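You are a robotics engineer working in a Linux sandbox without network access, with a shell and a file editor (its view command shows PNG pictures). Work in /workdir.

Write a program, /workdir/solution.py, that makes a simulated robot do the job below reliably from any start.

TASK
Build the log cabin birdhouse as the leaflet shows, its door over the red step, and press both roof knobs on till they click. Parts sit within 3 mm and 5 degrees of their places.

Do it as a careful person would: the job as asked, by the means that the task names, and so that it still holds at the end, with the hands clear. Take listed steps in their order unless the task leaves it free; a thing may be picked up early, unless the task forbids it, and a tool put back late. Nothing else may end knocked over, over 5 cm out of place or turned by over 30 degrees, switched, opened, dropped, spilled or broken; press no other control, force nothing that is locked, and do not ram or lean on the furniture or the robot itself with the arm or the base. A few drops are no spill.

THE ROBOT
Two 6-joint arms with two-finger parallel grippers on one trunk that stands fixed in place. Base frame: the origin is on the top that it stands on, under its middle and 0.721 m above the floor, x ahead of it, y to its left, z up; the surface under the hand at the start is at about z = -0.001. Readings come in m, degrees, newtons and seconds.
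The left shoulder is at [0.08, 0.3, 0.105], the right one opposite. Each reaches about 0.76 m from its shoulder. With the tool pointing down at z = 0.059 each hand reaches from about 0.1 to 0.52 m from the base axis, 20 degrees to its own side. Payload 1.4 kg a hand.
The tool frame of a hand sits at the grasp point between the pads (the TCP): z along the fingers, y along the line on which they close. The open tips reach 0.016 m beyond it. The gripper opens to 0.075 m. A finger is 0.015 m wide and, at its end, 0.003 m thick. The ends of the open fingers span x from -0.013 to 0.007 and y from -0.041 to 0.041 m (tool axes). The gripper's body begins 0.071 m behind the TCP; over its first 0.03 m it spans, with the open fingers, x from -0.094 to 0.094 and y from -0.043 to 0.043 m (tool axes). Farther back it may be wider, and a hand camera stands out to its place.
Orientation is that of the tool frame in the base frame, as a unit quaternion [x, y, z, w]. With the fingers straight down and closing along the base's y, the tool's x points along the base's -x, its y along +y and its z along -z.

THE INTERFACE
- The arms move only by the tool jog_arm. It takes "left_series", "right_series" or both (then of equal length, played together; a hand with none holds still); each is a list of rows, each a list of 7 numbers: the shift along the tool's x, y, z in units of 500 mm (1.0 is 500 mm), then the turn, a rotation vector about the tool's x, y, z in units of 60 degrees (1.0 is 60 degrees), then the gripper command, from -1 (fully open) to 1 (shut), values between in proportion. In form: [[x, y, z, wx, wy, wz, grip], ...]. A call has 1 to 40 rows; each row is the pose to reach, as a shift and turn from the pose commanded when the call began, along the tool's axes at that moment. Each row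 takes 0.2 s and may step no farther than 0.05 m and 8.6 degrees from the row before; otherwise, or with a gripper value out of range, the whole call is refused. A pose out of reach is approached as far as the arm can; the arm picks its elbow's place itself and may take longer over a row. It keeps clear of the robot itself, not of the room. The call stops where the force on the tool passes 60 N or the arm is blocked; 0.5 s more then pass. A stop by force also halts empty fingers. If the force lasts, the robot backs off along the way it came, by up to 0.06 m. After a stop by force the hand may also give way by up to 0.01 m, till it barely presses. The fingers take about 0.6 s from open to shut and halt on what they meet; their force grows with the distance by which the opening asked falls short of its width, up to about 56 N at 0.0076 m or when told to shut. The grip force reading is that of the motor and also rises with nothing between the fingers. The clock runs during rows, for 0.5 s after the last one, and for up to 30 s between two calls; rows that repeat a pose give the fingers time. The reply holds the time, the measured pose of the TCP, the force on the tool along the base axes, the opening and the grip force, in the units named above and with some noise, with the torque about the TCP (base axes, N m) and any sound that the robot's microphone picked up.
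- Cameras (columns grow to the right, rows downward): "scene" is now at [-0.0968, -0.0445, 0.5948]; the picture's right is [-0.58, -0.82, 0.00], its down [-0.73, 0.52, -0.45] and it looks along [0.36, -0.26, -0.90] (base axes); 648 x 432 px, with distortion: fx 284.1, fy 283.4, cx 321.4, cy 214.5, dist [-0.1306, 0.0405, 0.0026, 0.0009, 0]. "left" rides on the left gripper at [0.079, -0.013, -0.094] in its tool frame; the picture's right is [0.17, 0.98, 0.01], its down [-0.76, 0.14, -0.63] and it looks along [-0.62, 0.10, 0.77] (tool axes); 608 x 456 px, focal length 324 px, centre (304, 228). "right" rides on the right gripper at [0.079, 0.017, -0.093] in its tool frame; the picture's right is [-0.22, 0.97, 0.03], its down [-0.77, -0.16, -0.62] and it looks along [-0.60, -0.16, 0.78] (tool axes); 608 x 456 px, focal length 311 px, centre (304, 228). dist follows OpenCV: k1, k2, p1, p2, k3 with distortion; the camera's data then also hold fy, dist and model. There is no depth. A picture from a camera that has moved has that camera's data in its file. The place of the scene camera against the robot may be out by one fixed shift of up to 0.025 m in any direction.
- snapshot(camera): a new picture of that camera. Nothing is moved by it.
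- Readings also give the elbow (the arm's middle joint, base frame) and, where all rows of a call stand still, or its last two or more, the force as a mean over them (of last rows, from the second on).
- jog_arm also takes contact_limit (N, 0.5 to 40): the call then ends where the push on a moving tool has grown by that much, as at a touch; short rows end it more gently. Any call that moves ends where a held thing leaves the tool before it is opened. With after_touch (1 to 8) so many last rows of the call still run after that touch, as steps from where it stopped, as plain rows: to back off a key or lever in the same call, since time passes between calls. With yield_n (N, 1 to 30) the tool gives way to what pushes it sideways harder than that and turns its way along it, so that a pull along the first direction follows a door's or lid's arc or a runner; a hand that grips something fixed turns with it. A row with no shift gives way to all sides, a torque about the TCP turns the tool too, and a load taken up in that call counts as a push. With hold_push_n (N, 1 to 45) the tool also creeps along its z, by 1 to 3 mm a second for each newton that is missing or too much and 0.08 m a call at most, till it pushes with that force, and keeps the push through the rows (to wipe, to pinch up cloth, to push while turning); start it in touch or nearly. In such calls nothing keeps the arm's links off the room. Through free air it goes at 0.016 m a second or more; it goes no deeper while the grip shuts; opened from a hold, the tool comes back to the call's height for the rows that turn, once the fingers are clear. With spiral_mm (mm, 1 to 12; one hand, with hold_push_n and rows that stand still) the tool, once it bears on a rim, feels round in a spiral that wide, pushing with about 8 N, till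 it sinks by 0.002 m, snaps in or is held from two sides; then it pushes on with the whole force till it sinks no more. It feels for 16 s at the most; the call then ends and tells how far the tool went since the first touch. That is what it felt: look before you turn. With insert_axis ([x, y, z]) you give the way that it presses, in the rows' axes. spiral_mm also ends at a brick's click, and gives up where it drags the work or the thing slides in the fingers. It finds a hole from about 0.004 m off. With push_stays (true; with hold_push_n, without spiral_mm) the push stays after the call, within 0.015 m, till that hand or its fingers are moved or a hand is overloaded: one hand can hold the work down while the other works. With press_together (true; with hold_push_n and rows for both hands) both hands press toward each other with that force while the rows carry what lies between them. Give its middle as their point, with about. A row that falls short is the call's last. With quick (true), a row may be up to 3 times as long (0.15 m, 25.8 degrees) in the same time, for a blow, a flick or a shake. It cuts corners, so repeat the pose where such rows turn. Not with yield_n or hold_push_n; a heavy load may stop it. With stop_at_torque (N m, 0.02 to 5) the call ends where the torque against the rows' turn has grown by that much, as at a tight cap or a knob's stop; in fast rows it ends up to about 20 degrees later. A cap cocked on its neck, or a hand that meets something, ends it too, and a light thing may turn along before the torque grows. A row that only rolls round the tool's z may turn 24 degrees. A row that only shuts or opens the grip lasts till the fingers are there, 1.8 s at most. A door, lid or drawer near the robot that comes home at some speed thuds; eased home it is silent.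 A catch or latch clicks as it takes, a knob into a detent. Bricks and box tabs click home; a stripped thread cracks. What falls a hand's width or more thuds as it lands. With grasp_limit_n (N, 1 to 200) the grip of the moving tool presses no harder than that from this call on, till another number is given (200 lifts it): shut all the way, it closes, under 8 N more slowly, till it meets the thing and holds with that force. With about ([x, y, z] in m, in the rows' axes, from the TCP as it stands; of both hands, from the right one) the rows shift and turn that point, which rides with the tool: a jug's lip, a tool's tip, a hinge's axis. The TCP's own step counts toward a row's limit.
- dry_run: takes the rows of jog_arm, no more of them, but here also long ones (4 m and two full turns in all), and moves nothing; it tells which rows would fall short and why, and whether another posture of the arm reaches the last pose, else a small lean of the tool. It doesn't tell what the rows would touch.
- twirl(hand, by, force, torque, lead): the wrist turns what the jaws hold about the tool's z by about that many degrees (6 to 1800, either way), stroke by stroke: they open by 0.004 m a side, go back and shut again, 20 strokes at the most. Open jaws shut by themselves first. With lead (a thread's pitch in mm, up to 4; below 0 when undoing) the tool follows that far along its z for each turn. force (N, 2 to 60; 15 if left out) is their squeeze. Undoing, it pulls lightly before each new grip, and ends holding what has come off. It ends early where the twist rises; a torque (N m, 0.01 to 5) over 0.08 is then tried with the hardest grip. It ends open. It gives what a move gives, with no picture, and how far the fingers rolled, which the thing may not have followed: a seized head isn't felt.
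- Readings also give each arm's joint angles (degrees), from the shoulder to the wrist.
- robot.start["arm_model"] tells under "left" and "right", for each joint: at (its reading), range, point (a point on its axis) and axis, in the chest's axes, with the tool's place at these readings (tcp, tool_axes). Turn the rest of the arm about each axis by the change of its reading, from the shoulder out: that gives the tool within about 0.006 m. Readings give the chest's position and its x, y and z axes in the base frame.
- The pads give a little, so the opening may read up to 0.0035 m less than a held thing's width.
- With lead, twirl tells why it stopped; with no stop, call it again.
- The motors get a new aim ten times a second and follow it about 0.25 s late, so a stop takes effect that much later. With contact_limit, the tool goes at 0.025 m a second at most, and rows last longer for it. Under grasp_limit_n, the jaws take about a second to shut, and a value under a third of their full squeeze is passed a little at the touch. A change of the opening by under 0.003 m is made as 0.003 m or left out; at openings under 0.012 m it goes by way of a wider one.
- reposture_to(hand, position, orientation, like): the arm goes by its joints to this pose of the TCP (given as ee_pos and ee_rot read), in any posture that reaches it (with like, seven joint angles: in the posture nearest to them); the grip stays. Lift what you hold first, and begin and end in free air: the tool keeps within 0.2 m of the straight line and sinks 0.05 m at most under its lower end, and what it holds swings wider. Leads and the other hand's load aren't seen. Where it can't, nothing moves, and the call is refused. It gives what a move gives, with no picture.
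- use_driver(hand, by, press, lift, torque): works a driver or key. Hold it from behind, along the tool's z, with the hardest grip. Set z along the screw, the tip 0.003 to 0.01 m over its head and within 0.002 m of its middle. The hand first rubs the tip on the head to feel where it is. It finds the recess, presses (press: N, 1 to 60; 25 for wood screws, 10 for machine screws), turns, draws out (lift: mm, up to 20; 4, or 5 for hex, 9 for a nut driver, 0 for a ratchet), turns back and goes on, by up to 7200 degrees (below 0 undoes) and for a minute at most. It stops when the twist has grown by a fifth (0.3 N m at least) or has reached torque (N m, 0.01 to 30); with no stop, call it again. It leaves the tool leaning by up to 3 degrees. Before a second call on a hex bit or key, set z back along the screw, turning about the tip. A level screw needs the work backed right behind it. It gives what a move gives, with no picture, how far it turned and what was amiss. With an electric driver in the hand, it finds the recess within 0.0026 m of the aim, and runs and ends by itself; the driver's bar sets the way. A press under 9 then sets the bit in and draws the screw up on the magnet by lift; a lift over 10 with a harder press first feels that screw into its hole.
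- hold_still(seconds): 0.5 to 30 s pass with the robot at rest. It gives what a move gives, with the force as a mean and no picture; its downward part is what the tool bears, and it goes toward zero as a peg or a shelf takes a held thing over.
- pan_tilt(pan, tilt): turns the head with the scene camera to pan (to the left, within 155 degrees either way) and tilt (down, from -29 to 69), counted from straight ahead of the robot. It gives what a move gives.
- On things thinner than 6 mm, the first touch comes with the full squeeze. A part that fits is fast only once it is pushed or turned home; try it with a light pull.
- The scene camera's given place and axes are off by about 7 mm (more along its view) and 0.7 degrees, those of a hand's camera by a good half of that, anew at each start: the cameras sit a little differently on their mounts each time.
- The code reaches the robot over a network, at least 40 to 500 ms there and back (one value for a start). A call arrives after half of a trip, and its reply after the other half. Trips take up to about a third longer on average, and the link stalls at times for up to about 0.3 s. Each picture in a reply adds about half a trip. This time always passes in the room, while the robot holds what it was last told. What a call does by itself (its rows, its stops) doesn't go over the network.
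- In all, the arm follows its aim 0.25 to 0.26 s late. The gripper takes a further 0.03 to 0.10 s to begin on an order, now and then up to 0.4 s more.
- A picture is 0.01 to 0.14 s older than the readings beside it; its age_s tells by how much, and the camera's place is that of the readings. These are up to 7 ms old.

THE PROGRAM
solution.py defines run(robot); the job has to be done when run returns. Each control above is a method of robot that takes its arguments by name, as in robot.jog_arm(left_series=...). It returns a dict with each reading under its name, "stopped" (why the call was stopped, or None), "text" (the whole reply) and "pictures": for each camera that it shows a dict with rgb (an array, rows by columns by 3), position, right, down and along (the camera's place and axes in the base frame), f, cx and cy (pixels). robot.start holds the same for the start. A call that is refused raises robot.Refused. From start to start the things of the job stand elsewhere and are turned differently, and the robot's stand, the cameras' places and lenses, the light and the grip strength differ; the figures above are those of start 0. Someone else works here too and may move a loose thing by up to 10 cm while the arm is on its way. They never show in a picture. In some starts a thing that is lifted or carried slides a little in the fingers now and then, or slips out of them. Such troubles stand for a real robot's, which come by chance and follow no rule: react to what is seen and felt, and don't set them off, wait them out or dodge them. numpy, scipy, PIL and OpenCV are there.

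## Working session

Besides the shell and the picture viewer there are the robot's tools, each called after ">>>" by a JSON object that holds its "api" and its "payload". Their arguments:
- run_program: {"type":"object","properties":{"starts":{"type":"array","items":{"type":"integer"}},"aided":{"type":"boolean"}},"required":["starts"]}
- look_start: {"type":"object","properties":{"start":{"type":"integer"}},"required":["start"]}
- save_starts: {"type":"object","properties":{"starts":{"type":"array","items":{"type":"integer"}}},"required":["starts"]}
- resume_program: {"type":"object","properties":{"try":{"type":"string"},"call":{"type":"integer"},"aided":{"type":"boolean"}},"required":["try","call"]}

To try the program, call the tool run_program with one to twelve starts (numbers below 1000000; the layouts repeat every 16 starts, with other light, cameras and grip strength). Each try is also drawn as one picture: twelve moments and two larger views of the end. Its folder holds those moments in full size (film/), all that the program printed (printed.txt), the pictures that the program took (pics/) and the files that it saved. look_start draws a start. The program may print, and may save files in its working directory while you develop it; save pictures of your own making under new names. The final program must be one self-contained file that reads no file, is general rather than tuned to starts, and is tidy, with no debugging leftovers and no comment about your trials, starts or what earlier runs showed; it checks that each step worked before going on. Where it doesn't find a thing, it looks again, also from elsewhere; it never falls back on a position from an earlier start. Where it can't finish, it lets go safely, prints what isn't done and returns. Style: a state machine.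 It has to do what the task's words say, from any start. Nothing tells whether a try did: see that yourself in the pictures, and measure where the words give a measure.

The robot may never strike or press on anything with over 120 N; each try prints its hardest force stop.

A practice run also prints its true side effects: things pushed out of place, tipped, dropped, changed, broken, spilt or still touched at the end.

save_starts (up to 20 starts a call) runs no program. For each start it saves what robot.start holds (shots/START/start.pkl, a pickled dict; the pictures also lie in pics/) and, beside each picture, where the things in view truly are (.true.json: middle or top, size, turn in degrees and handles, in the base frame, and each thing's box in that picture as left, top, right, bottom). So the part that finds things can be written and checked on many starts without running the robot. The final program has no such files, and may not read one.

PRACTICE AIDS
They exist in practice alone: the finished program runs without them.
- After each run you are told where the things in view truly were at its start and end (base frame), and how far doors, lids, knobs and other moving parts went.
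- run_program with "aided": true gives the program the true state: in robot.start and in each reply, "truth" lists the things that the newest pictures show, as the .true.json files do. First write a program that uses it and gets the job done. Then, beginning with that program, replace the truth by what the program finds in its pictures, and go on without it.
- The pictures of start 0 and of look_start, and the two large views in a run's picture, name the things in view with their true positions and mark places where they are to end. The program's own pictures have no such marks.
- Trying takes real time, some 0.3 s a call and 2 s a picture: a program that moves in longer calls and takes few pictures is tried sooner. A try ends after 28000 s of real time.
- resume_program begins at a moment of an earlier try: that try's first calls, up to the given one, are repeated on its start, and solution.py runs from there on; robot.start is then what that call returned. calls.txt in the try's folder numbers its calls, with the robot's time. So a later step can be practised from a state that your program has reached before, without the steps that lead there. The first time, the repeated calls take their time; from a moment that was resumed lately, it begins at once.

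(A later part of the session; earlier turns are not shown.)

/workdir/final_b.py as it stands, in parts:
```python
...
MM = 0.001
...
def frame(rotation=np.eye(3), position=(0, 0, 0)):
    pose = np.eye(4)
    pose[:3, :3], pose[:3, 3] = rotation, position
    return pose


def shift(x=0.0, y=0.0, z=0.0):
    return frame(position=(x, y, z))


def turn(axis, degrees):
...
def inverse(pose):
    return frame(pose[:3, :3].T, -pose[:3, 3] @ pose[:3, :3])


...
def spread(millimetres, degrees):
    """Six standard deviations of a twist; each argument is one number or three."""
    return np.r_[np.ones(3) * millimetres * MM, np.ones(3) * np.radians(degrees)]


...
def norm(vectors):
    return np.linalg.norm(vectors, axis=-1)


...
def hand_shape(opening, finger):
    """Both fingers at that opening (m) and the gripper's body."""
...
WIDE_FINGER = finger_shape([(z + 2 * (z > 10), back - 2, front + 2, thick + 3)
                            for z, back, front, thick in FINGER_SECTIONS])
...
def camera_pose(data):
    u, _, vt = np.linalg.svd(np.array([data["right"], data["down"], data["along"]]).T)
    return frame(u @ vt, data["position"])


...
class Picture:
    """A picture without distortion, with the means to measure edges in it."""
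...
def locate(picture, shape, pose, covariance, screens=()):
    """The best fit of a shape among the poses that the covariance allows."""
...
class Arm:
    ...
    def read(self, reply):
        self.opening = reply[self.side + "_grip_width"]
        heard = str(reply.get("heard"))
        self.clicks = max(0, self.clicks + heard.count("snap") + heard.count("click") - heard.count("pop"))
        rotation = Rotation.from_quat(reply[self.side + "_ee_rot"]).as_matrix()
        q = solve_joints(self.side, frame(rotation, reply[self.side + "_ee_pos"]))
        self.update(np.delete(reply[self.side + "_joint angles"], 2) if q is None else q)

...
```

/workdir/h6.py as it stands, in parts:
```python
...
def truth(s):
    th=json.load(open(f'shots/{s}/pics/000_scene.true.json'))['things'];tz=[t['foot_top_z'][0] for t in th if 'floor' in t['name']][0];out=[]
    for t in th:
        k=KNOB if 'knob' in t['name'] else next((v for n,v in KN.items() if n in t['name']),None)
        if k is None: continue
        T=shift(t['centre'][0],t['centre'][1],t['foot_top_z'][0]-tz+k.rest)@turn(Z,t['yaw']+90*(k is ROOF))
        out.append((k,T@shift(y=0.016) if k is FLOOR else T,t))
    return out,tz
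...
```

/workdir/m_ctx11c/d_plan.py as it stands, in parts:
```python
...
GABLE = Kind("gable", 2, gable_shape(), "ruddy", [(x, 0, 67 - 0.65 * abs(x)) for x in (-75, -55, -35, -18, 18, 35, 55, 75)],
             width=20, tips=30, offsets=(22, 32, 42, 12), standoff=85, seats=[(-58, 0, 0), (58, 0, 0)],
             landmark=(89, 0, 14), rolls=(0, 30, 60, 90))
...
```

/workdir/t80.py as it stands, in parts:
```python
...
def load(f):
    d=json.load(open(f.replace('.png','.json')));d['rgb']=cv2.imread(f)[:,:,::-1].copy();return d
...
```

```bash
cd /workdir && cat m/i_task.py
```

```text
# ---------------------------------------------------------------------------- state machine

SEATED = spread([0.6, 0.6, 0.25], [1.0, 0.2, 0.4])
RELEASED = spread([1.5, 1.5, 2], [3, 1.5, 1])
GRIPPED = spread([1.2, 0.4, 1.2], [1.5, 1.0, 0.5])
EAVES_DIP = 2.6 * MM
MOST_NUDGE = np.array([1.1, 0.55, 0]) * MM
MOST_SETBACKS, MOST_STEPS = 10, 70


class Builder:
    """Each state is a method that does one step, checks it and returns the next state."""

    def __init__(self, robot):
        self.robot, self.bench = robot, Bench(robot)
        self.slots, self.spots, self.plan, self.yaw = leaflet_steps(), [], None, 0
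        self.working, self.urgent, self.faults = set(self.bench.arms), list(TALL), []
        self.steps = self.setbacks = self.setbacks_in_hand = self.vain_presses = 0
        self.dropped, self.nudge = False, np.zeros(3)

    def run(self):
        state = self.overlook
        state = dev_resume(self, state)  #dev
        while state:
            dbg('==', state.__name__, self.slot.name if self.slot else '', 't=%.0f' % max(a.reply['t'] for a in self.bench.arms), 'call', CALLS[0])  #dev
            try:
                state = state()
            except (Setback, self.robot.Refused) as setback:
                print(f"{state.__name__}: {setback}")
                dbg('!! SETBACK', setback)  #dev
                self.setbacks += 1
                state = self.recover
            self.steps += 1
            if state and (self.setbacks > MOST_SETBACKS or self.steps > MOST_STEPS):
                state = self.finish
            state = dev_hook(self, state)  #dev

    # The house

    @property
    def slot(self):
        """The next empty slot."""
        return next((slot for slot in self.slots if slot.part is None), None)

    def target(self):
        """Where the next part belongs, given where the parts below it are."""
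        slot = self.slot
        points = np.array([transform(support.part.local() @ inverse(support.nominal), point) if support else point
                           for support, point in zip(slot.supports, transform(slot.nominal, slot.kind.seats))])
        along = points[-1] - points[0]
        rotation = turn(Z, np.degrees(np.arctan2(along[1], along[0])))
        return self.bench.house.pose() @ shift(*points.mean(0)) @ rotation @ shift(*-slot.kind.seats.mean(0))

    def measure_seat(self, view):
        """Measures the house and the parts that carry the next one, unless the roof shades them."""
        fit = self.bench.measure_house(view)
        for support in filter(None, self.slot.supports) if self.slot.kind is not ROOF else ():
            view.measure(support.part, PEG if self.slot.kind is KNOB else None)
        return fit

    # Getting about

    def use(self, arm):
        """Gets the other arm out of the way."""
        for other in self.working - {arm}:
            self.park(other)
        self.working = {arm}

    def park(self, arm):
        if not any(self.station(arm, azimuth, 0.25, 0.22) for azimuth in (-55, -80, -30)):
            raise Setback("an arm can't get out of the way")

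    def station(self, arm, azimuth, radius, height):
        """Goes to a place over the table; False if it can't."""
        return arm.reach([arm.leaning(arm.polar(azimuth, radius, height) @ TOOL_DOWN, margin=3)], self.bench.relief())

    def viewpoint(self, arm, point, aside=0, distance=0.25, azimuth=None):
        """Looks at a point from that azimuth, or from so far aside of the arm's own, as nearly as can be."""
        self.use(arm)
        arm.clear_view()
        if azimuth is None:
            x, y, _ = -arm.outward(point)
            azimuth = np.degrees(np.arctan2(y, x)) + aside
        aims = [transform(arm.camera.local(), np.array([0, -0.28, 0.96]) * (distance + more)) for more in (0, 0.05, 0.11)]
        poses = (arm.leaning(shift(*point) @ turn(Z, azimuth + off) @ turn(X, 180) @ shift(*-aim), point, margin=8)
                 for some in (aims[:2], aims[2:]) for off in (0, 20, -20, 40, -40, 70, -70, 100, -100, 140, -140) for aim in some)
        return self.bench.look(arm) if arm.reach(poses, self.bench.relief()) else None

    def standing_off(self, arm, pose):
        """Looks from near a pose over the work, set back so that the camera sees all of it."""
        poses = (arm.nearest(shift(z=extra) @ pose @ shift(back)) for extra in (0, 0.015, 0.035, 0.06) for back in (0.02, 0))
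        if not arm.reach(poses, self.bench.relief()):
            raise Setback("there is no clear way")
        return self.bench.look(arm)

    def examine(self, view, sure=0.5):
        if view:
            self.bench.register(view)
            self.bench.discover(view, sure)

    def sweep(self, arm, azimuths, radius, kinds):
        """Looks outward over the table from these stations, for as long as a thing of those kinds is missing."""
        bench = self.bench
        for azimuth in azimuths:
            if bench.missing(kinds):
                self.use(arm)
                arm.clear_view()
                if self.station(arm, azimuth, radius, 0.19) or self.station(arm, azimuth, radius, 0.24):
                    self.examine(bench.look(arm))

    def comb(self, arm, azimuths, radius, aside, kinds):
        """Looks sideways instead, which shows what lies near the shoulder or behind other things."""
        for azimuth in azimuths:
            if self.bench.missing(kinds):
                self.examine(self.viewpoint(arm, arm.polar(azimuth, radius, 0)[:3, 3], aside, 0.27))

    def follow_hints(self, kinds, most=8):
        for _ in range(most):
            point = self.bench.next_hint(kinds)
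            if point is None:
                return
            dbg('   hint', point * 1000)  #dev
            left = point[1] > 0 and norm(point[:2] - SHOULDER["right"][:2]) > 0.5 - 0.2 * (point[0] < 0.12)
            arm = self.bench.left if left else self.bench.right
            if left:
                self.calibrate_left()
            self.examine(self.viewpoint(arm, point), 0.44)

    def calibrate_left(self):
        """Before its first work, the left arm learns its errors from what the right one has found."""
        arm = self.bench.left
        if not arm.calibrated:
            self.use(arm)
            for azimuth in (50, 75, 25):
                if self.station(arm, azimuth, 0.25, 0.19):
                    self.examine(self.bench.look(arm))
            arm.calibrated = True

    # States that look round

    def overlook(self):
        """The scene camera's first look, with the right arm to one side and then to the other."""
        bench = self.bench
        for arm in bench.arms:
            fingers = Body(bench.belief, arm, np.eye(4), spread(0.2, 0.1))
            view = View(self.robot.start["pictures"][arm.side], arm.camera, [])
            view.measure(fingers, hand_shape(arm.opening, FINGER), [], spread(0.4, 0.8), 0.012)
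            arm.set_fingers(0.002)
        self.use(bench.right)
        for azimuth, pan, tilt in ((50, -72, 69), (-70, -12, 66)):
            self.station(bench.right, azimuth, 0.25, 0.19)
            view = bench.overview(pan, tilt)
            if azimuth > 0:
                bench.find_leaflet(view)
            self.examine(view)
        return self.calibrate

    def calibrate(self):
        """Looks at the floor from three sides, which tells the right arm's errors."""
        bench, seen = self.bench, 0
        for aside, distance in ((0, 0.27), (70, 0.24), (-70, 0.24), (35, 0.27), (-35, 0.27)):
            if bench.house is None:
                self.follow_hints([FLOOR], 3)
                self.sweep(bench.right, (-25, 0, 25, -50, 50), 0.18, [FLOOR])
            if bench.house is None:
                raise Setback("the floor can't be found")
            view = self.viewpoint(bench.right, bench.house.position(), aside, distance)
            if view and bench.measure_house(view):
                seen += 1
            elif view:
                bench.forget(bench.house)
                bench.discover(view)
            if seen == 3:
                return self.survey
        raise Setback("the floor can't be measured")

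    def survey(self):
        bench = self.bench
        self.sweep(bench.right, (-22, -48, -74, -100), 0.23, [ROOF, LONG_LOG])
        self.follow_hints([ROOF, LONG_LOG])
        self.sweep(bench.right, (5, 32, 58), 0.23, PARTS)
        self.follow_hints(PARTS)
        return self.choose

    def search(self):
        """Looks everywhere for a tall or fallen part that might be in the way, or for the part that is needed next."""
        bench, kinds = self.bench, self.bench.missing(self.urgent) or [self.slot.kind]
        self.follow_hints(kinds)
        for azimuth, pan, tilt in ((-70, -12, 66), (50, -72, 69)):
            if bench.missing(kinds) and kinds[0] not in LOGS:
                self.use(bench.right)
                self.station(bench.right, azimuth, 0.25, 0.24)
                self.examine(bench.overview(pan, tilt))
                self.follow_hints(kinds)
        rounds = ((bench.right, range(70, -120, -24)), (bench.left, range(95, -10, -24)))
        for (radius, aside), (arm, azimuths) in itertools.product(((0.2, 75), (0.3, -75)), rounds):
            if arm is bench.left and bench.missing(kinds):
                self.calibrate_left()
            self.sweep(arm, azimuths, radius, kinds)
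            self.follow_hints(kinds)
            self.comb(arm, azimuths[::-1], radius, aside, kinds)
            self.follow_hints(kinds)
        if bench.missing(kinds):
            bench.upset.update(kinds)
            self.setbacks += 3
            raise Setback(f"a {kinds[0].name} can't be found")
        return self.choose

    def find_fallen(self):
        """Looks from several sides for how a part has come to lie."""
        bench, arm, part = self.bench, self.plan.arm, self.plan.part
        point, count = part.position() * [1, 1, 0] + [0, 0, 0.02], len(bench.things)
        bench.forget(part)
        bench.upset.add(part.kind)
        self.urgent.append(part.kind)
        for aside in (0, 70, -70, 35, -35, 110, -110):
            if len(bench.things) < count and bench.missing([part.kind]):
                self.examine(self.viewpoint(arm, point, aside, 0.27))
        return self.choose

    def find_house(self):
        """Looks from farther off for a house that isn't where it was."""
        bench = self.bench
        for aside in (0, 60, -60):
            bench.house.loosen(spread([30, 30, 0], [0, 0, 7]))
            view = self.viewpoint(bench.right, bench.house.position(), aside, 0.3)
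            if view and bench.measure_house(view):
                return self.carry if bench.right.held else self.choose
        raise Setback("the house can't be found")

    def find_door(self):
        """Looks at the gables' faces till it is plain which one has the door."""
        for side, gable in itertools.product((90, -90), self.bench.loose(GABLE)):
            if self.door_gable() is None:
                point = gable.position() + [0, 0, 0.03]
                x, y, _ = -self.bench.right.outward(point)
                azimuths = sorted((heading(gable.pose()) + side, heading(gable.pose()) - side),
                                  key=lambda azimuth: -side * (x * np.cos(np.radians(azimuth)) + y * np.sin(np.radians(azimuth))))
                self.examine(self.viewpoint(self.bench.right, point, distance=0.22, azimuth=azimuths[0]))
        if self.door_gable() is None:
            raise Setback("the door can't be made out")
        return self.choose

    def door_gable(self):
        gables = self.bench.loose(GABLE)
        marks = [np.median(gable.door_marks) if gable.door_marks else 0.5 for gable in gables]
        return gables[np.argmax(marks)] if max(marks, default=0) > 0.6 and np.ptp(marks + [0.5]) > 0.15 else None

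    # States that build

    def choose(self):
        bench, slot = self.bench, self.slot
        if bench.right.clicks < sum(part.kind is KNOB for part in bench.mounted):
            return self.press
        if slot is None:
            return self.inspect
        if not bench.loose(slot.kind) or bench.missing(self.urgent):
            return self.search
        strays = bench.strays()
        plan = self.rescue(strays)
        if plan is None:
            if slot.door and self.door_gable() is None:
                return self.find_door
            parts = [part for part in ([self.door_gable()] if slot.door else bench.loose(slot.kind)) if part not in strays]
            plan = (best_plan(bench, parts, self.target(), self.spots) if parts else None) or self.rescue(parts)
        self.plan = plan
        if plan is None:
            for part in bench.loose(slot.kind):
                bench.forget(part)
            self.setbacks += 1
            raise Setback(f"no {slot.kind.name} can be reached")
        dbg('   plan', plan.arm.side, name_of(plan.part), round(plan.cost, 2), plan.yaw, plan.grasp[:3, 3] * 1000, round(180 - lean(plan.grasp)), type(plan).__name__, 'tool', round(180 - lean(plan.pick_pose())), 'att', round(lean(plan.attitude)), plan.spot is not None and plan.spot[:3, 3] * 1000)  #dev
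        if plan.arm is bench.left and not plan.arm.calibrated:
            self.calibrate_left()
            return self.choose
        return self.approach

    def rescue(self, parts):
        """A plan to get the first of the parts that can be got at onto a free spot."""
        return next(filter(None, (rescue_plan(self.bench, part, self.spots) for part in parts)), None)

    def approach(self):
        """Goes over the part and makes sure of it and of its neighbours; if it has moved, the plan is made anew."""
        bench, arm, part = self.bench, self.plan.arm, self.plan.part
        self.use(arm)
        arm.set_fingers(self.plan.opening)
        view, expected = self.standing_off(arm, self.plan.pick_pose(part.kind.standoff)), part.position()
        if not bench.confirm(view, part):
            self.follow_hints([part.kind], 1)
            return self.choose
        bench.register(view, part)
        dbg('   moved', (part.position() - expected) * 1000)  #dev
        return self.grasp if norm(part.position() - expected) < 0.006 else self.choose

    def grasp(self):
        plan, arm, part = self.plan, self.plan.arm, self.plan.part
        kind, goal, relief = part.kind, plan.pick_pose(), self.bench.relief(*plan.touchable)
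        if not (arm.fits(goal, relief, arm.opening - 0.003, 0) and arm.permits(arm.line(goal))
                and arm.reach([arm.nearest(plan.pick_pose(plan.depth + 0.009))], relief, 0.012)):
            raise Setback(f"there is no room to take the {kind.name} that way")
        arm.move(plan.pick_pose(plan.depth))
        arm.settle(plan.pick_pose(plan.depth), 0.0015)
        arm.move(goal, 0.008)
        arm.settle(goal, 0.0007 if kind is KNOB else 0.001, tries=3)
        dbg('   at pick', to_twist(inverse(goal) @ arm.pose()) * U)  #dev
        slack = to_twist(inverse(arm.pose()) @ goal) * [1, 0, 1, 0, 1, 0]
< truncated lines 309-314 >
...) @ shift(z=-kind.rest))
        part.attach(arm, from_twist(slack) @ inverse(plan.grasp), GRIPPED)
        arm.held, arm.held_width = part, plan.width
        self.setbacks_in_hand, self.nudge = 0, np.zeros(3)
        arm.rise(0.03)
        return self.carry

    def place(self):
        """Where the part in hand is to go."""
        return (self.target() if self.plan.spot is None else self.plan.spot) @ turn(Z, self.yaw)

    def hold(self):
        """The tool in the frame of that place, once the part is there."""
        return self.plan.attitude @ inverse(self.plan.part.local())

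    def tool_over(self, height):
        return tool_over(self.plan.arm, self.plan.part.kind, self.place() @ shift(*self.nudge), self.hold(), height)

    def hang(self):
        """How far over its seat a roof that has to be tilted meets the gables; it slides the rest of the way."""
        upright = inverse(self.place() @ self.hold())
        heights = (z for z in np.arange(10) * 0.002 if EAVES_DIP * lean(upright @ self.tool_over(z)) < z + 0.002)
        return next(heights, 0.02) if self.plan.part.kind is ROOF else 0

    def measure_held(self, view):
        """Measures the part in hand, which may have slid between the pads."""
        part = self.plan.part
        for slide in (spread([0.7, 0, 1.5], [0, 1.5, 0]), spread([6, 0.3, 4], [3, 9, 1])):
            part.loosen(slide, inverse(part.local()) @ shift(z=0.009))
            if view.measure(part):
                return
        if self.plan.spot is None:
            raise Setback(f"the {part.kind.name} has shifted in the hand")

    def carry(self):
        bench, arm, part = self.bench, self.plan.arm, self.plan.part
        self.yaw = 0
        ways = ways_down(arm, part.kind, self.place(), self.hold(), bench.relief(), 1)
        if not ways:
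            raise Setback(f"the {part.kind.name} can't be set down as it is held")
        self.yaw = min(ways)[1]
        pose = shift(z=max(0.04, part.kind.travel + 0.03)) @ self.tool_over(0)
        view = self.standing_off(arm, self.toward_middle() @ pose if self.plan.spot is None else pose)
        self.measure_held(view)
        if self.plan.spot is not None:
            bench.register(view)
            return self.set_down
        if not self.measure_seat(view) and part.kind is not ROOF:
            return self.find_house
        return self.seat

    def toward_middle(self):
        """The shift from the slot toward the house's middle that brings all of the house into view."""
        inward = (self.bench.house.position() - self.target()[:3, 3]) * [1, 1, 0]
        return shift(*inward * (0 if self.slot.kind is KNOB else 0.6))

    def set_down(self):
        """Lays the part on a free spot."""
        arm, part = self.plan.arm, self.plan.part
        arm.move(self.tool_over(0.012))
        arm.settle(self.tool_over(0.012), 0.001, tries=3)
        arm.move(self.tool_over(-0.002), 0.004, free=False)
        part.attach(WORLD, self.place(), spread([2, 2, 1], [0.5, 0.5, 1.5]))
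        part.failures = []
        arm.let_go()
        arm.rise(part.kind.standoff)
        if isinstance(self.plan, Rescue) or self.setbacks_in_hand:
            return self.find_fallen
        self.bench.register(self.bench.look(arm))
        return self.choose

    def misfit(self):
        """Where the seats of the part in hand are against their places, in the slot's axes."""
        seats = self.slot.kind.seats
        return transform(inverse(self.place()) @ self.plan.part.pose(), seats) - seats

    def line_up(self):
        """Brings the part to just over its seat, by the hand camera."""
        arm, part = self.plan.arm, self.plan.part
        travel = part.kind.travel
        arm.move(self.tool_over(travel + 0.007))
        view = self.bench.look(arm)
        dbg('   before look', self.misfit().ravel() * 1000)  #dev
        self.measure_held(view)
        self.measure_seat(view)
        dbg('   after look', self.misfit().ravel() * 1000)  #dev
        hover = self.tool_over(travel + 0.003)
        arm.move(hover)
        arm.settle(hover, 0.0004, transform(part.local(), part.kind.seats))
        dbg('   hover', self.misfit().ravel() * 1000, arm.force)  #dev

    def seen_height(self):
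        """How far over its seat the camera shows the part in hand to be."""
        arm, part = self.plan.arm, self.plan.part
        arm.belief.loosen(arm.drift, spread(1.5, 0.5))
        part.loosen(spread([0.3, 0.1, 0.5], [0.5, 0.7, 0.2]))
        self.bench.jostle()
        view = self.bench.look(arm)
        view.measure(part)
        self.measure_seat(view)
        dbg('   SEEN', self.misfit().ravel() * 1000)  #dev
        return self.misfit()[:, 2].max()

    def lower(self, hang):
        """Goes down till the part is lightly pressed on, or till it is held up."""
        for height in ramp(self.plan.part.kind.travel, hang - 0.003, 0.0095):
            self.plan.arm.move(self.tool_over(height), 0.003, free=False)
            dbg('   pressed', round(height * 1000), self.misfit().ravel() * 1000, self.plan.arm.force)  #dev
            if self.misfit()[:, 2].mean() > height + 0.005:
                return

    def seat(self):
        """Lowers the part into its seat; if it catches on one side, the next try aims a little toward the other."""
        arm, kind = self.plan.arm, self.plan.part.kind
        arm.move(arm.leaning(self.tool_over(kind.travel + 0.016)))
        for attempt in range(3):
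            attempt = dev_attempt(self, attempt)  #dev
            self.line_up()
            hang = self.hang()
            self.lower(hang)
            if self.seen_height() < 0.0025 + (0.0002 if kind is GABLE else 0.0008) * attempt + hang + kind.proud:
                return self.release
            self.nudge = np.clip(0.5 * self.nudge - 0.75 * self.misfit().mean(0), -MOST_NUDGE, MOST_NUDGE)
            arm.move(arm.leaning(self.tool_over(kind.travel + 0.012)))
            arm.belief.reset(arm.drift, arm.DRIFT_SIGMAS)
        raise Setback(f"the {kind.name} doesn't go in")

    def release(self):
        """Draws the wall plumb by the seated part and lets go."""
        bench, arm, part, slot = self.bench, self.plan.arm, self.plan.part, self.slot
        self.nudge = np.zeros(3)
        seated = flattened(arm.pose() @ inverse(self.tool_over(self.hang())) @ self.place())
        plumb = flattened(bench.house.pose() @ slot.nominal @ turn(Z, self.yaw))
        tool = shift(z=0.0007) @ plumb @ inverse(seated) @ arm.pose()
        seats = transform(part.local(), part.kind.seats)
        dbg('   plumb', (transform(tool, seats) - transform(arm.pose(), seats)).ravel() * 1000)  #dev
        arm.move(tool, free=False)
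        arm.settle(tool, 0.0006, seats, 3)
        arm.let_go()
        arm.belief.reset(arm.drift, arm.DRIFT_SIGMAS)
        bench.jostle()
        part.attach(bench.house, slot.nominal, RELEASED)
        arm.rise(part.kind.standoff - 0.01, tool)
        return self.check

    def check(self):
        """Looks whether the part has stayed in its seat, from other sides too if it seems not to have."""
        bench, arm, part, slot = self.bench, self.plan.arm, self.plan.part, self.slot
        above = self.toward_middle() @ shift(z=part.kind.standoff) @ self.place() @ self.plan.grasp
        for aside in (0, 50, -50):
            part.attach(bench.house, slot.nominal, RELEASED)
            view = self.viewpoint(arm, part.position(), aside, 0.22) if aside else self.standing_off(arm, above)
            if view and self.shows_seated(view):
                break
        else:
            raise Setback(f"the {part.kind.name} isn't seated")
        if part.kind is ROOF:
            self.follow_roof()
        part.attach(bench.house, flattened(inverse(bench.house.pose()) @ self.target()) @ shift(z=slot.nominal[2, 3]), SEATED)
        view.measure(part)
        slot.part, self.setbacks, self.steps = part, 0, 0
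        dbg('   WALL', [((s.part.local() - s.nominal)[:2, 3] * 1000).round(1).tolist() for s in self.slots if s.part][-3:])  #dev
        dev_truth(self)  #dev
        return self.choose

    def shows_seated(self, view):
        part, seats = self.plan.part, self.slot.kind.seats
        self.measure_seat(view)
        fit = view.measure(part)
        if not fit or (part.kind in TALL and lean(inverse(self.target()) @ view.camera.pose() @ fit.pose) > 4.5):
            return False
        error = transform(inverse(self.target()) @ part.pose(), seats) - seats
        dbg('   PLACED', error.ravel() * 1000, 'vs nominal', to_twist(inverse(self.slot.nominal) @ part.local()) * U)  #dev
        return (np.abs(error) < 0.0033 + part.kind.proud + np.array([0.001, 0.0025, 0]) * (part.kind is ROOF)).all()

    def follow_roof(self):
        """The gables, now out of sight, have gone along with the roof as it was drawn plumb."""
        drawn = (self.plan.part.local() - inverse(self.bench.house.pose()) @ self.target())[0, 3]
        for support in self.slot.supports:
            support.part.nominal = shift(0.7 * drawn) @ support.part.nominal
            support.part.loosen(spread([0.3 + 0.3 * abs(drawn) / MM, 0.3, 0.3], [0.7, 0, 0]))

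    def press(self):
        """Pushes a knob home with the tips of the shut fingers, harder step by step, till it clicks.

        That is the knob set on last; if it stays silent twice, the other one may be the loose one.
        """
        bench, arm = self.bench, self.bench.right
        knobs = [slot.part for slot in self.slots if slot.part and slot.kind is KNOB]
        knob = knobs[(-1 - self.vain_presses // 2) % len(knobs)]
        self.use(arm)
        arm.set_fingers(0)
        view = self.standing_off(arm, shift(z=0.02) @ pressing_pose(arm, knob))
        knob.loosen(spread(0.6, 0))
        house_seen = bench.measure_house(view)
        if not view.measure(knob) and (self.vain_presses or not house_seen):
            raise Setback("a knob can't be seen on its peg")
        self.vain_presses += 1
        pose = pressing_pose(arm, knob)
        arm.move(shift(z=0.008) @ pose)
        arm.move(shift(z=0.004) @ pose)
        arm.settle(shift(z=0.004) @ pose, 0.0006, FINGERTIP[None])
        arm.move(shift(z=-0.001) @ pose, 0.003, free=False)
        touch, clicks = arm.pose(), arm.clicks
        dbg('   touch', (transform(touch, FINGERTIP) - transform(pose, FINGERTIP)) * 1000, arm.force, 'lean', 180 - lean(pose), 'lead', arm.lead)  #dev
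        for force in (6, 14, 22, 28, 33, 38, 43, 47, 51, 54, 57):
            arm.push(touch, FINGERTIP, force)
            dbg('   pushed', force, (transform(arm.pose(), FINGERTIP) - transform(touch, FINGERTIP)) * 1000, arm.force, 'q', arm.q)  #dev
            if arm.clicks > clicks:
                break
        self.bench.look(arm)  #dev
        for less in ramp(force, 0, 14):
            arm.push(touch, FINGERTIP, less)
            dbg('   eased', round(less), (transform(arm.pose(), FINGERTIP) - transform(touch, FINGERTIP)) * 1000, arm.force)  #dev
        arm.rise(0.02, touch)
        bench.jostle()
        if arm.clicks <= clicks:
            raise Setback("a knob didn't click")
        self.setbacks = self.steps = self.vain_presses = 0
        return self.choose

    def inspect(self):
        """Measures the roof and the knobs from several sides; they show whether the walls under them stand true."""
        bench, tops = self.bench, [slot for slot in self.slots if slot.kind in (ROOF, KNOB)]
        for aside in (0, 65, -65):
            view = self.viewpoint(bench.right, bench.house.position() + [0, 0, 0.07], aside, 0.27)
            if view and bench.measure_house(view):
                for slot in tops:
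                    if view.outline(slot.part).share > 0.2:
                        view.measure(slot.part)
            dbg('   WALL', [((s.part.local() - s.nominal)[:3, 3] * 1000).round(1).tolist() for s in self.slots if s.part][-7:])  #dev
            dev_truth(self)  #dev
        errors = {slot.name: to_twist(inverse(slot.nominal) @ slot.part.local()) for slot in tops}
        dbg('   ERRORS', np.array([[norm(e[:3]) * 1000, np.degrees(norm(e[3:5]))] for e in errors.values()]).T.ravel())  #dev
        self.faults = [f"setting {name} true" for name, error in errors.items()
                       if norm(error[:3]) > 0.003 or np.degrees(norm(error[3:5])) > 5]
        return self.finish

    # States for when things go wrong, and the last one

    def recover(self):
        """Backs the hand off and finds out where the part has got to."""
        bench = self.bench
        for arm in self.working:
            if arm.held and not arm.grips(arm.held_width):
                arm.held.attach(WORLD, arm.held.pose(), RELEASED)
                arm.held, self.dropped = None, True
            if arm.held is None and arm.grip == 1 and arm.opening > 0.003:
                arm.set_fingers(arm.opening + 0.01)
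            arm.rise(0.03)
        if self.plan is None or self.plan.part not in bench.things:
            return self.choose if bench.house else self.calibrate
        arm, part = self.plan.arm, self.plan.part
        if self.dropped:
            self.dropped = False
            return self.find_fallen
        if arm.held:
            self.setbacks_in_hand += 1
            return self.carry if self.setbacks_in_hand < 2 else self.put_back
        if part.parent is WORLD:
            part.failures.append((arm.side, self.plan.pick_pose()))
        elif not any(slot.part is part for slot in self.slots):
            part.attach(WORLD, part.pose(), spread(3, 4))
            part.fallen = True
            bench.upset.add(part.kind)
            self.urgent.append(part.kind)
        return self.choose

    def put_back(self):
        """Finds a free spot for the part in hand, so that it can be taken anew."""
        arm, part, relief = self.plan.arm, self.plan.part, self.bench.relief()
        for grasp in (inverse(part.local()), self.plan.grasp):
            for place in free_places(part.kind, self.spots[::-1], relief):
                if ways_down(arm, part.kind, place, self.plan.attitude @ grasp, relief):
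                    part.attach(arm, inverse(grasp), GRIPPED)
                    self.plan.spot = place
                    return self.carry
        raise Setback(f"there is nowhere to put the {part.kind.name}")

    def finish(self):
        """Lays down what is still in hand, gets the hands clear and tells what isn't done."""
        for arm in self.working:
            try:
                if arm.held:
                    arm.lay_down(self.bench.relief())
                self.park(arm)
            except (Setback, self.robot.Refused) as setback:
                print(f"finish: {setback}")
        left = [slot.name for slot in self.slots if slot.part is None] + self.faults
        left += ["pressing the knobs home"] * (self.bench.right.clicks < KNOB.count)
        print("Not done: " + ", ".join(left) if left else "The birdhouse is built and both knobs have clicked.")


def run(robot):
    Builder(robot).run()
```

```bash
cd /workdir && cat > t90.py <<'E'
import pickle,glob,numpy as np,re
for d in sorted(glob.glob('runs/0[23]*_start*')):
    try: T=pickle.load(open(d+'/truth.pkl','rb'))
    except Exception: continue
    if not T: continue
    L=[l for l in open(d+'/dbg.txt') if l.startswith('==')]
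    st=[(int(l.split()[-1]),l.strip()) for l in L]
    last=None;out=[]
    for c,p,tr in T:
        for t in (tr['things'] if isinstance(tr,dict) else tr):
            if 'floor' in t['name']:
                v=np.array(t['centre'][:2])*1000
                if last is not None and np.linalg.norm(v-last[1])>2.5:
                    out.append((last[0],c,(v-last[1]).round().tolist(),[s[3:40] for k,s in st if k<=c][-1]))
                last=(c,v)
    print(d[5:],out if out else '')
E
python t90.py | cut -c1-330 | awk 'NF>1{print} NF==1{n++} END{print n" clean"}'; for r in 030 031 032 033 034 036; do grep -l "surprise floor" runs/${r}_*/dbg.txt 2>/dev/null | while read f; do echo $f $(grep "surprise floor" $f | cut -c1-80 | head -3); done; done
```

```text
84 clean
```

```bash
cd /workdir && sed -n 305,320p m/i_task.py; cat build.py | head -40; sed -n '100,112p' runs/038_start163/calls.txt | tr '\n' ';'; grep -n "JOINT_LOW\s*=\|JOINT_HIGH\s*=\|JOINT_LOW," m/a_math.py
```

```text
        arm.move(goal, 0.008)
        arm.settle(goal, 0.0007 if kind is KNOB else 0.001, tries=3)
        dbg('   at pick', to_twist(inverse(goal) @ arm.pose()) * U)  #dev
        slack = to_twist(inverse(arm.pose()) @ goal) * [1, 0, 1, 0, 1, 0]
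        arm.set_fingers(0)
        dbg('   width', arm.opening)  #dev
        if not arm.grips(plan.width):
            raise Setback(f"the fingers missed the {kind.name}")
        if not part.fallen:
            self.spots.append(part.pose() @ shift(z=-kind.rest))
        part.attach(arm, from_twist(slack) @ inverse(plan.grasp), GRIPPED)
        arm.held, arm.held_width = part, plan.width
        self.setbacks_in_hand, self.nudge = 0, np.zeros(3)
        arm.rise(0.03)
        return self.carry

import glob,sys,re,pickle,base64
final='final' in sys.argv
src=''
for f in sorted(glob.glob('/workdir/m/[a-y]_*.py')): src+=open(f).read()
if final: src=''.join(l for l in src.splitlines(True) if not l.rstrip().endswith('#dev'))
else:
    src+=open('/workdir/m/z_dev.py').read()
    for a in sys.argv[1:]:
        if '=' in a: src+=a+'\n'
        if '@' in a:   # runs/NNN_startK@call
            d,c=a.split('@');ck=pickle.load(open(f'/workdir/runs/{d}/ck.pkl','rb'));c=max(k for k in ck if k<=int(c));print('resume at call',c)
            pickle.dump((c,ck[c]),open('/workdir/resume.pkl','wb'))
            src+="import base64\nRESUME=(%d,base64.b64decode(%r))\n"%(c,base64.b64encode(ck[c]))
open('/workdir/solution.py','w').write(src);compile(src,'solution.py','exec');print(len(src.splitlines()),'lines',len(src)//1000,'kB')
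100 234.6 s jog_arm;101 235.5 s jog_arm;102 236.7 s jog_arm;103 237.6 s jog_arm;104 238.5 s jog_arm;105 239.4 s jog_arm;106 240.3 s jog_arm;107 242.7 s jog_arm;108 242.9 s snapshot;109 244.1 s jog_arm;110 245.7 s jog_arm;111 247.6 s jog_arm;112 247.9 s dry_run;93:JOINT_LOW = np.array([-148, -88, 2, -88, 2, -118.0])
94:JOINT_HIGH = np.array([173, 118, 175, 88, 178, 118.0])
```

```bash
cd /workdir && cat > probe1.py <<'E'
def run(robot):
    s = robot.start
    print({k: s[k] for k in s if k in ("t", "right_ee_pos", "right_ee_rot", "right_grip_width", "right_gripper_force", "right_joint angles", "right_force")})
    print(s["text"][-400:])
E
cp probe1.py solution.py; python - <<'E'
import cv2,numpy as np
a=[cv2.imread(f'/workdir/runs/038_start163/pics/{n}_right.png') for n in (617,673)]
cv2.imwrite('/workdir/s163b.png',np.hstack(a))
E
grep -n "GABLE" m/b_shapes.py m/h_plans.py | cut -c1-200
```

```text
m/b_shapes.py:129:GABLE_FACES, GABLE_TOP = (-9.9, 9.9), 63
m/b_shapes.py:169:def gable_shape(end=84.9, eaves=13.7, top=GABLE_TOP):
m/b_shapes.py:174:    shape.solid(np.vstack([placed(wall + [(-end, NOTCH_LEVEL), (end, NOTCH_LEVEL)], Y, y) for y in GABLE_FACES]))
m/b_shapes.py:176:        shape.block((left, GABLE_FACES[0], 0), (right, GABLE_FACES[1], NOTCH_LEVEL + 1))
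m/b_shapes.py:178:    faces = [placed(wall + underside, Y, y) for y in GABLE_FACES]
m/b_shapes.py:192:    for y in GABLE_FACES:
m/h_plans.py:26:        unseen = np.clip(25 * (-down / along - arm.half_view), 0, 2.5 if kind is GABLE else 1)
m/h_plans.py:92:        self.depth = 0.036 if kind is GABLE else kind.height - kind.rest - kind.tips + 0.003
m/h_plans.py:173:        height, width = (0.077, 2 * PEG_RADIUS * MM) if kind is GABLE else (0.008, kind.width)
m/h_plans.py:175:    if kind is GABLE:
m/h_plans.py:176:        options += [(3, shift(z=GABLE_TOP * MM / 2) @ turn(X, face) @ shift(z=0.0085) @ turn(Y, pitch) @ tip, GABLE_TOP * MM)
m/h_plans.py:209:    rolls = {GABLE: (0, 90), KNOB: (0, 12, 22, 90), ROOF: (0,)}.get(kind, (0, 9, 54, 90))
```

>>> {"api": "resume_program", "payload": {"try": "038_start163", "call": 563}}

```text
start 163: the program ran to its end; ended at 842 s after 0 calls; force stops 0; side effects: wren door is still touched; picture: runs/041_start163/film.png
truly, at the start (base frame, m): birdhouse floor middle [0.334, -0.283, 0.012], turned 83.0 degrees; long log middle [0.355, -0.756, 0.015], turned -8.0 degrees; long log middle [0.359, -0.704, 0.015], turned -3.0 degrees; short log middle [0.433, -0.134, 0.015], turned -7.0 degrees; short log middle [0.437, -0.072, 0.015], turned -3.0 degrees; long log middle [0.373, -0.638, 0.015], turned -13.0 degrees; long log middle [0.373, -0.602, 0.015], turned 168.0 degrees; short log middle [0.448, -0.021, 0.015], turned 3.0 degrees; short log middle [0.444, 0.021, 0.015], turned -1.0 degrees; long log middle [0.386, -0.551, 0.015], turned -13.0 degrees; long log middle [0.375, -0.511, 0.015], turned -11.0 degrees; short log middle [0.428, 0.07, 0.015], turned 8.0 degrees; short log middle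 [0.426, 0.133, 0.015], turned -1.0 degrees; door gable middle [0.322, -0.062, 0.053], turned -107.0 degrees; plain gable middle [0.242, -0.059, 0.053], turned -89.0 degrees; birdhouse roof middle [0.173, -0.68, 0.042], turned 81.0 degrees
truly, at the end (base frame, m): birdhouse floor middle [0.334, -0.283, 0.012], turned 83.0 degrees; long log middle [0.363, -0.287, 0.065], turned 82.0 degrees; long log middle [0.274, -0.275, 0.045], turned 82.0 degrees; short log middle [0.311, -0.339, 0.035], turned -8.0 degrees; long log middle [0.273, -0.275, 0.065], turned 82.0 degrees; long log middle [0.363, -0.287, 0.045], turned -98.0 degrees; short log middle [0.327, -0.223, 0.035], turned -8.0 degrees; short log middle [0.31, -0.338, 0.055], turned -8.0 degrees; long log middle [0.274, -0.275, 0.025], turned 82.0 degrees; long log middle [0.363, -0.287, 0.025], turned 82.0 degrees; short log middle [0.326, -0.223, 0.055], turned -8.0 degrees; short log middle [0.326, -0.223, 0.075], turned -7.0 degrees; door gable middle [0.321, -0.062, 0.053], turned -107.0 degrees; plain gable middle [0.242, -0.059, 0.053], turned -89.0 degrees; birdhouse roof middle [0.173, -0.68, 0.042], turned 81.0 degrees; roof knob middle [0.295, 0.116, 0.015], turned -5.0 degrees
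{'t': 841.7, 'right_ee_pos': [0.3103, -0.0821, 0.05], 'right_ee_rot': [-0.566, 0.825, -0.002, 0.01], 'right_force': [0.1, 0.0, -0.8], 'right_grip_width': 0.0196, 'right_gripper_force': 55.9, 'right_joint angles': [44.4, 22.6, 0.0, 94.4, 61.9, 90.4, -24.5]}
, 0.32, 0.06]
right_ft_torque: [-0.06, 0.03, 0.04]
right_grip_width: 0.0196
right_gripper_force: 55.9
right_joint angles: [44.4, 22.6, 0.0, 94.4, 61.9, 90.4, -24.5]
right_elbow: [0.147, -0.215, 0.3491]
right joints allow a turn about the tool's z of: [150.0, -90.0]
chest position: [0.0001, 0.0001, 0.1051]
chest axes: [[1.0, 0.0, 0.0], [0.0, 1.0, 0.0], [0.0, 0.0, 1.0]]
head pan, tilt: [-12.1, 66.0]
```

View /workdir/s163b.png

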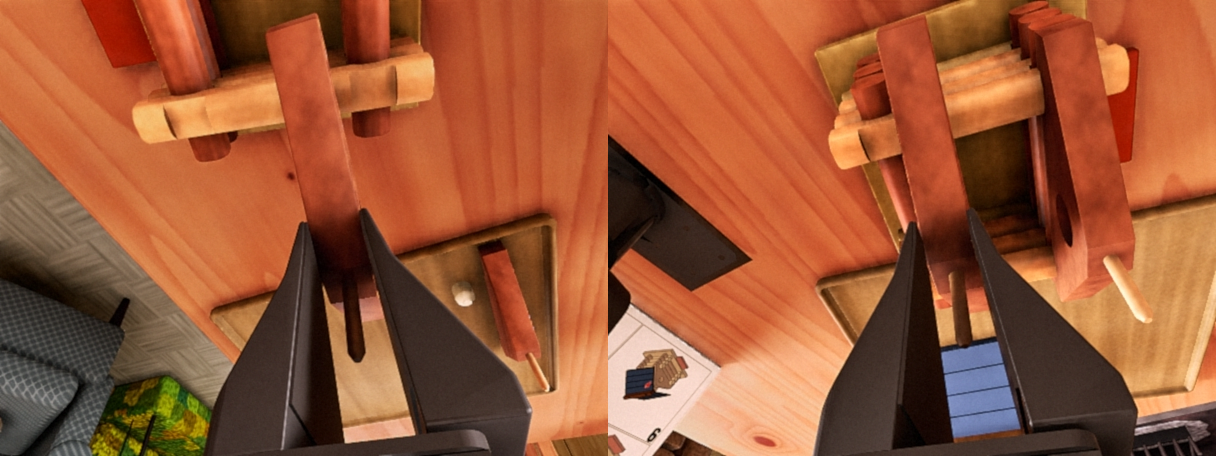

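```bash
cd /workdir && cp final_b.py solution.py; cat t80.py | head -30; cat runs/038_start163/pics/000_right.json; grep -n "Kind(" m/*.py | cut -c1-220; ls shots | tr '\n' ' '
```

```text
import sys,json,cv2,numpy as np,glob,importlib.util,time
np.set_printoptions(precision=2,suppress=True,linewidth=200)
src=''.join(open(f).read() for f in sorted(glob.glob('m/[a-y]_*.py')))
src=''.join(l for l in src.splitlines(True) if not l.rstrip().endswith('#dev'))
exec(src)
def load(f):
    d=json.load(open(f.replace('.png','.json')));d['rgb']=cv2.imread(f)[:,:,::-1].copy();return d
if __name__=='__main__':
  for f in sys.argv[1:]:
    d=load(f);b=Belief();cam=Body(b,WORLD,shift(z=0.005)@camera_pose(d),spread(1,1));v=View(d,cam,[])
    hand='scene' not in f
    t=time.time();poses=propose(v,FLOOR,shift(z=0.004),0.4 if hand else 0.9,8);back=inverse(cam.pose())
    print(f[-13:],'red share',v.picture.maps['red'].mean().round(2),round(time.time()-t,1))
    for p in poses:
        fit=locate(v.picture,FLOOR.shape,back@p,np.diag(spread([5,4,3],[1,1,2.5])**2))
        print('  ',p[:2,3]*1000,round(heading(p)),round(fit.score,2),round(fit.match,2),round(fit.merit,2),fit.count)
{"position": [0.3147, -0.2812, 0.2194], "right": [0.282, 0.9594, -0.0047], "down": [0.7739, -0.2246, 0.5921], "along": [0.567, -0.1707, -0.8059], "f": 371.7, "cx": 304.0, "cy": 228.0, "age_s": 0.045}m/d_plan.py:34:    return Kind(name, 6, log_shape(half, notch), "wood", [(x, 0, 6) for x in np.linspace(6 - half, half - 6, 10)],
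m/d_plan.py:39:FLOOR = Kind("floor", 1, floor_shape(), "red", [(x, -103, 11) for x in (-28, -10, 10, 28)], 360)
m/d_plan.py:41:GABLE = Kind("gable", 2, gable_shape(), "ruddy", [(x, 0, 67 - 0.65 * abs(x)) for x in (-75, -55, -35, -18, 18, 35, 55, 75)],
m/d_plan.py:44:ROOF = Kind("roof", 1, roof_shape(), "blue", [(x, y, -9 - 0.64 * abs(y)) for x in (-58, 58) for y in (-80, -45, 45, 80)],
m/d_plan.py:47:KNOB = Kind("knob", 2, knob_shape(), "white", [(0, 0, 11), (0, 0, 15), (3, 0, 14), (-3, 0, 14), (0, 3, 14), (0, -3, 14)], 0,
m/d_plan.py:49:LEAFLET = Kind("leaflet", 1, leaflet_shape(), "paper",
0 1 10 1000 11 12 13 14 15 16 17 18 19 2 20 21 22 23 24 25 26 27 28 29 3 30 31 32 4 48 5 54321 6 7 8 9 
```

>>> {"api": "save_starts", "payload": {"starts": [163]}}

```text
shots/163: start.pkl, pics/000_scene.true.json, pics/000_right.true.json, pics/000_left.true.json
```

```bash
cd /workdir && sed -n 1,60p m/d_plan.py; sed -n 1,48p m/h_plans.py; cat > t91.py <<'E'
__name__='x';exec(open('t80.py').read())
import pickle
s=pickle.load(open('shots/163/start.pkl','rb'))
T=frame(Rotation.from_quat(s['right_ee_rot']).as_matrix(),s['right_ee_pos'])
mount=inverse(T)@camera_pose(s['pictures']['right']);print(mount[:3,3]*1000)
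for n in (617,620,643,646,673,676,690,701):
    pic=Picture(load(f'runs/038_start163/pics/{n}_right.png'))
    best=None
    for x in (-42,-32,-22,-12):
      for z in (46,52,58,64,70):
        g=shift(x*MM,0,z*MM)@turn(X,180)
        fit=locate(pic,GABLE.shape,inverse(mount)@inverse(g),np.diag(spread([5,2,4],[2,5,1.5])**2),[(hand_shape(0.017,WIDE_FINGER),inverse(mount))])
        if best is None or fit.merit>best.merit: best=fit
    g=inverse(mount@best.pose)
    print(n,round(best.score,2),round(best.match,2),'tcp in gable',g[:3,3]*1000,'pitch',np.degrees(np.arcsin(g[0,2])).round(1))
E
python t91.py
```

```text
# --------------------------------------------------------------------------- the parts' list

class Kind:
    """A sort of thing; lengths are given in mm.

    paint, painted: its sort of colour and points that show it; period: turn after which it looks
    the same; rest: height of its origin when it lies on a flat top; width: where it is gripped;
    tips: level of the fingertips on it; offsets: where along it; standoff: height from which the
    hand looks at it; travel: way down from first touch to its seat; proud: how much of that way may
    be left for pressing; seats: points that locate it; landmark: point that the camera should see
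    while it is held; rolls: how it may lie after a fall.
    """

    def __init__(self, name, count, shape, paint, painted, period=180, rest=0, width=0, tips=0, offsets=(0,),
                 standoff=45, travel=5, proud=0, seats=((0, 0, 0),), landmark=(0, 0, 0), rolls=(0,)):
        self.name, self.count, self.shape, self.paint, self.period = name, count, shape, paint, period
        self.painted, self.offsets = np.array(painted) * MM, np.array(offsets) * MM
        self.seats, self.landmark = np.array(seats) * MM, np.array(landmark) * MM
        self.rest, self.width, self.tips = np.array([rest, width, tips]) * MM
        self.standoff, self.travel, self.proud = np.array([standoff, travel, proud]) * MM
        self.plain = paint in ("wood", "ruddy") or not period
        self.height = self.rest + shape.points[:, 2].max()
        self.middle, self.rolls = (shape.points.min(0) + shape.points.max(0)) / 2, rolls

    def attitude(self, roll):
        """The pose in which it lies on a flat top at the origin, rolled by so much about its x axis."""
        lowest = transform(turn(X, roll), self.shape.points)[:, 2].min()
        return shift(0, -transform(turn(X, roll), self.middle)[1], -lowest) @ turn(X, roll) if roll else shift(z=self.rest)


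def log_kind(name, half, notch):
    return Kind(name, 6, log_shape(half, notch), "wood", [(x, 0, 6) for x in np.linspace(6 - half, half - 6, 10)],
                rest=9.7, width=19.7, tips=-6.5, offsets=(0, 0.2 * notch, 0.4 * notch, notch - 22, -0.25 * notch, -0.5 * notch),
                seats=[(-notch, 0, 0), (notch, 0, 0)], landmark=(notch + 12, 0, 8), rolls=(0, 45, 90))


FLOOR = Kind("floor", 1, floor_shape(), "red", [(x, -103, 11) for x in (-28, -10, 10, 28)], 360)
LONG_LOG, SHORT_LOG = LOGS = log_kind("long log", 84.8, 58), log_kind("short log", 71.8, 45)
GABLE = Kind("gable", 2, gable_shape(), "ruddy", [(x, 0, 67 - 0.65 * abs(x)) for x in (-75, -55, -35, -18, 18, 35, 55, 75)],
             width=20, tips=30, offsets=(22, 32, 42, 12), standoff=85, seats=[(-58, 0, 0), (58, 0, 0)],
             landmark=(89, 0, 14), rolls=(0, 30, 60, 90))
ROOF = Kind("roof", 1, roof_shape(), "blue", [(x, y, -9 - 0.64 * abs(y)) for x in (-58, 58) for y in (-80, -45, 45, 80)],
            rest=79, width=18.2, tips=-12.5, offsets=(28, 14), travel=33, seats=[(-45, 0, 11), (45, 0, 11)],
            landmark=(57, 0, 8))
KNOB = Kind("knob", 2, knob_shape(), "white", [(0, 0, 11), (0, 0, 15), (3, 0, 14), (-3, 0, 14), (0, 3, 14), (0, -3, 14)], 0,
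            width=18.2, tips=3.5, travel=11, proud=4.5, seats=[(0, 0, 11)], rolls=(0, 90))
LEAFLET = Kind("leaflet", 1, leaflet_shape(), "paper",
               [(-5, y, 10) for y in range(-195, 200, 65)] + [(-x, y, 1.65 * x) for x in (45, 90) for y in (-203, 203)], 360)
PARTS = (FLOOR, ROOF, GABLE, *LOGS, KNOB)
TALL = (ROOF, GABLE)
PEG, DOOR = peg_shape(), door_shape()


class Slot:
    """A place in the house: its pose in the floor's frame and the slots that carry it."""

    def __init__(self, name, kind, x, y, z, yaw, supports, door=False):
        self.name, self.kind, self.supports, self.door = name, kind, supports, door


# --------------------------------------------------------------------------------- planning

FINGER_END = FINGER.hulls[0].points
FINGERTIP = np.array([0.004, 0, 0.0158])
CLEARANCE = 0.013
MOST_TILT = 7.5
PITCHES = (0, 3.5, -3.5, 7, -7, 14, -14, 21, -21, 28, -28)


def grasp_pose(kind, offset, pitch, tilt=0):
    """The tool in the frame of a part: offset along it toward the camera, pitched, and tilted about it."""
    tool = turn(X, 180) @ turn(Y, pitch)
    middle = transform(tool, np.array([-0.002, 0, 0.009]))
    level = kind.tips + 0.00022 * abs(tilt) - transform(tool, FINGER_END)[:, 2].min()
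    return turn(X, tilt) @ shift(offset - middle[0], 0, level) @ tool


def grasps(kind, arm, tilts=(0,)):
    """Grasps with their costs; upright ones that let the camera see the landmark are best."""
    options = []
    for (rank, offset), pitch, tilt in itertools.product(enumerate(kind.offsets), PITCHES, tilts):
        grasp = grasp_pose(kind, offset, pitch, tilt)
        _, down, along = transform(inverse(grasp @ arm.camera.local()), kind.landmark)
        unseen = np.clip(25 * (-down / along - arm.half_view), 0, 2.5 if kind is GABLE else 1)
        options.append(((abs(pitch) + abs(tilt)) / 10 + rank / 3 + unseen, grasp))
    return options


def pressing_pose(arm, knob):
    """The shut fingers on a knob, leant so that the wrist has room to give way under the push."""
    x, y, _ = arm.outward(knob.position())
    top = shift(*knob.position()) @ shift(z=KNOB.height) @ turn(Z, np.degrees(np.arctan2(y, x))) @ TOOL_DOWN
    choices = []
    for pitch in range(6, 33, 2):
        pose = top @ turn(Y, -pitch) @ shift(*-FINGERTIP)
        q, above = arm.angles_for(pose), arm.angles_for(shift(z=0.008) @ pose, 2)
        if q is not None and above is not None:
            choices.append((max(arm.bearing(q, FINGERTIP, 45)[3], 85) + (pitch / 14) ** 3, pitch, pose))
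    if not choices:
        raise Setback("a knob is out of reach")
    return min(choices)[2]


def yaws(kind):
    """The turns of a part that make no difference."""
    return range(0, 360, kind.period or 15)
[ 85.24  14.81 -96.06]
617 0.6 0.36 tcp in gable [-22.16   3.03  44.95] pitch -3.7
620 0.69 0.36 tcp in gable [-1.55  2.77 41.7 ] pitch -5.6
643 0.62 0.41 tcp in gable [-24.34  -0.63  49.29] pitch -5.2
646 0.63 0.37 tcp in gable [-47.43   3.97  45.78] pitch 1.8
673 0.69 0.47 tcp in gable [-37.39   3.53  53.76] pitch -3.9
676 0.67 0.5 tcp in gable [-22.55   2.48  43.18] pitch -3.5
690 0.65 0.38 tcp in gable [-13.75   2.39  48.45] pitch -3.5
701 0.65 0.4 tcp in gable [-32.4    2.36  68.79] pitch 2.0
```

```bash
cd /workdir && sed -i 's/for x in (-42,-32,-22,-12):/for x in (54,44,34,24,14):/; s/spread(\[5,2,4\]/spread([5,4,4]/' t91.py && python t91.py
```

```text
[ 85.24  14.81 -96.06]
617 0.8 0.64 tcp in gable [21.45  2.41 67.42] pitch 1.0
620 0.79 0.67 tcp in gable [21.05  2.19 69.14] pitch 1.7
643 0.81 0.69 tcp in gable [21.37  2.32 67.48] pitch 1.1
646 0.79 0.67 tcp in gable [21.74  2.17 67.7 ] pitch 0.7
673 0.82 0.67 tcp in gable [23.14  2.3  73.54] pitch 0.2
676 0.79 0.53 tcp in gable [25.24  1.98 74.26] pitch 2.2
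690 0.66 0.47 tcp in gable [24.41  2.03 69.11] pitch 6.4
701 0.72 0.46 tcp in gable [29.37  4.67 59.11] pitch 3.5
```

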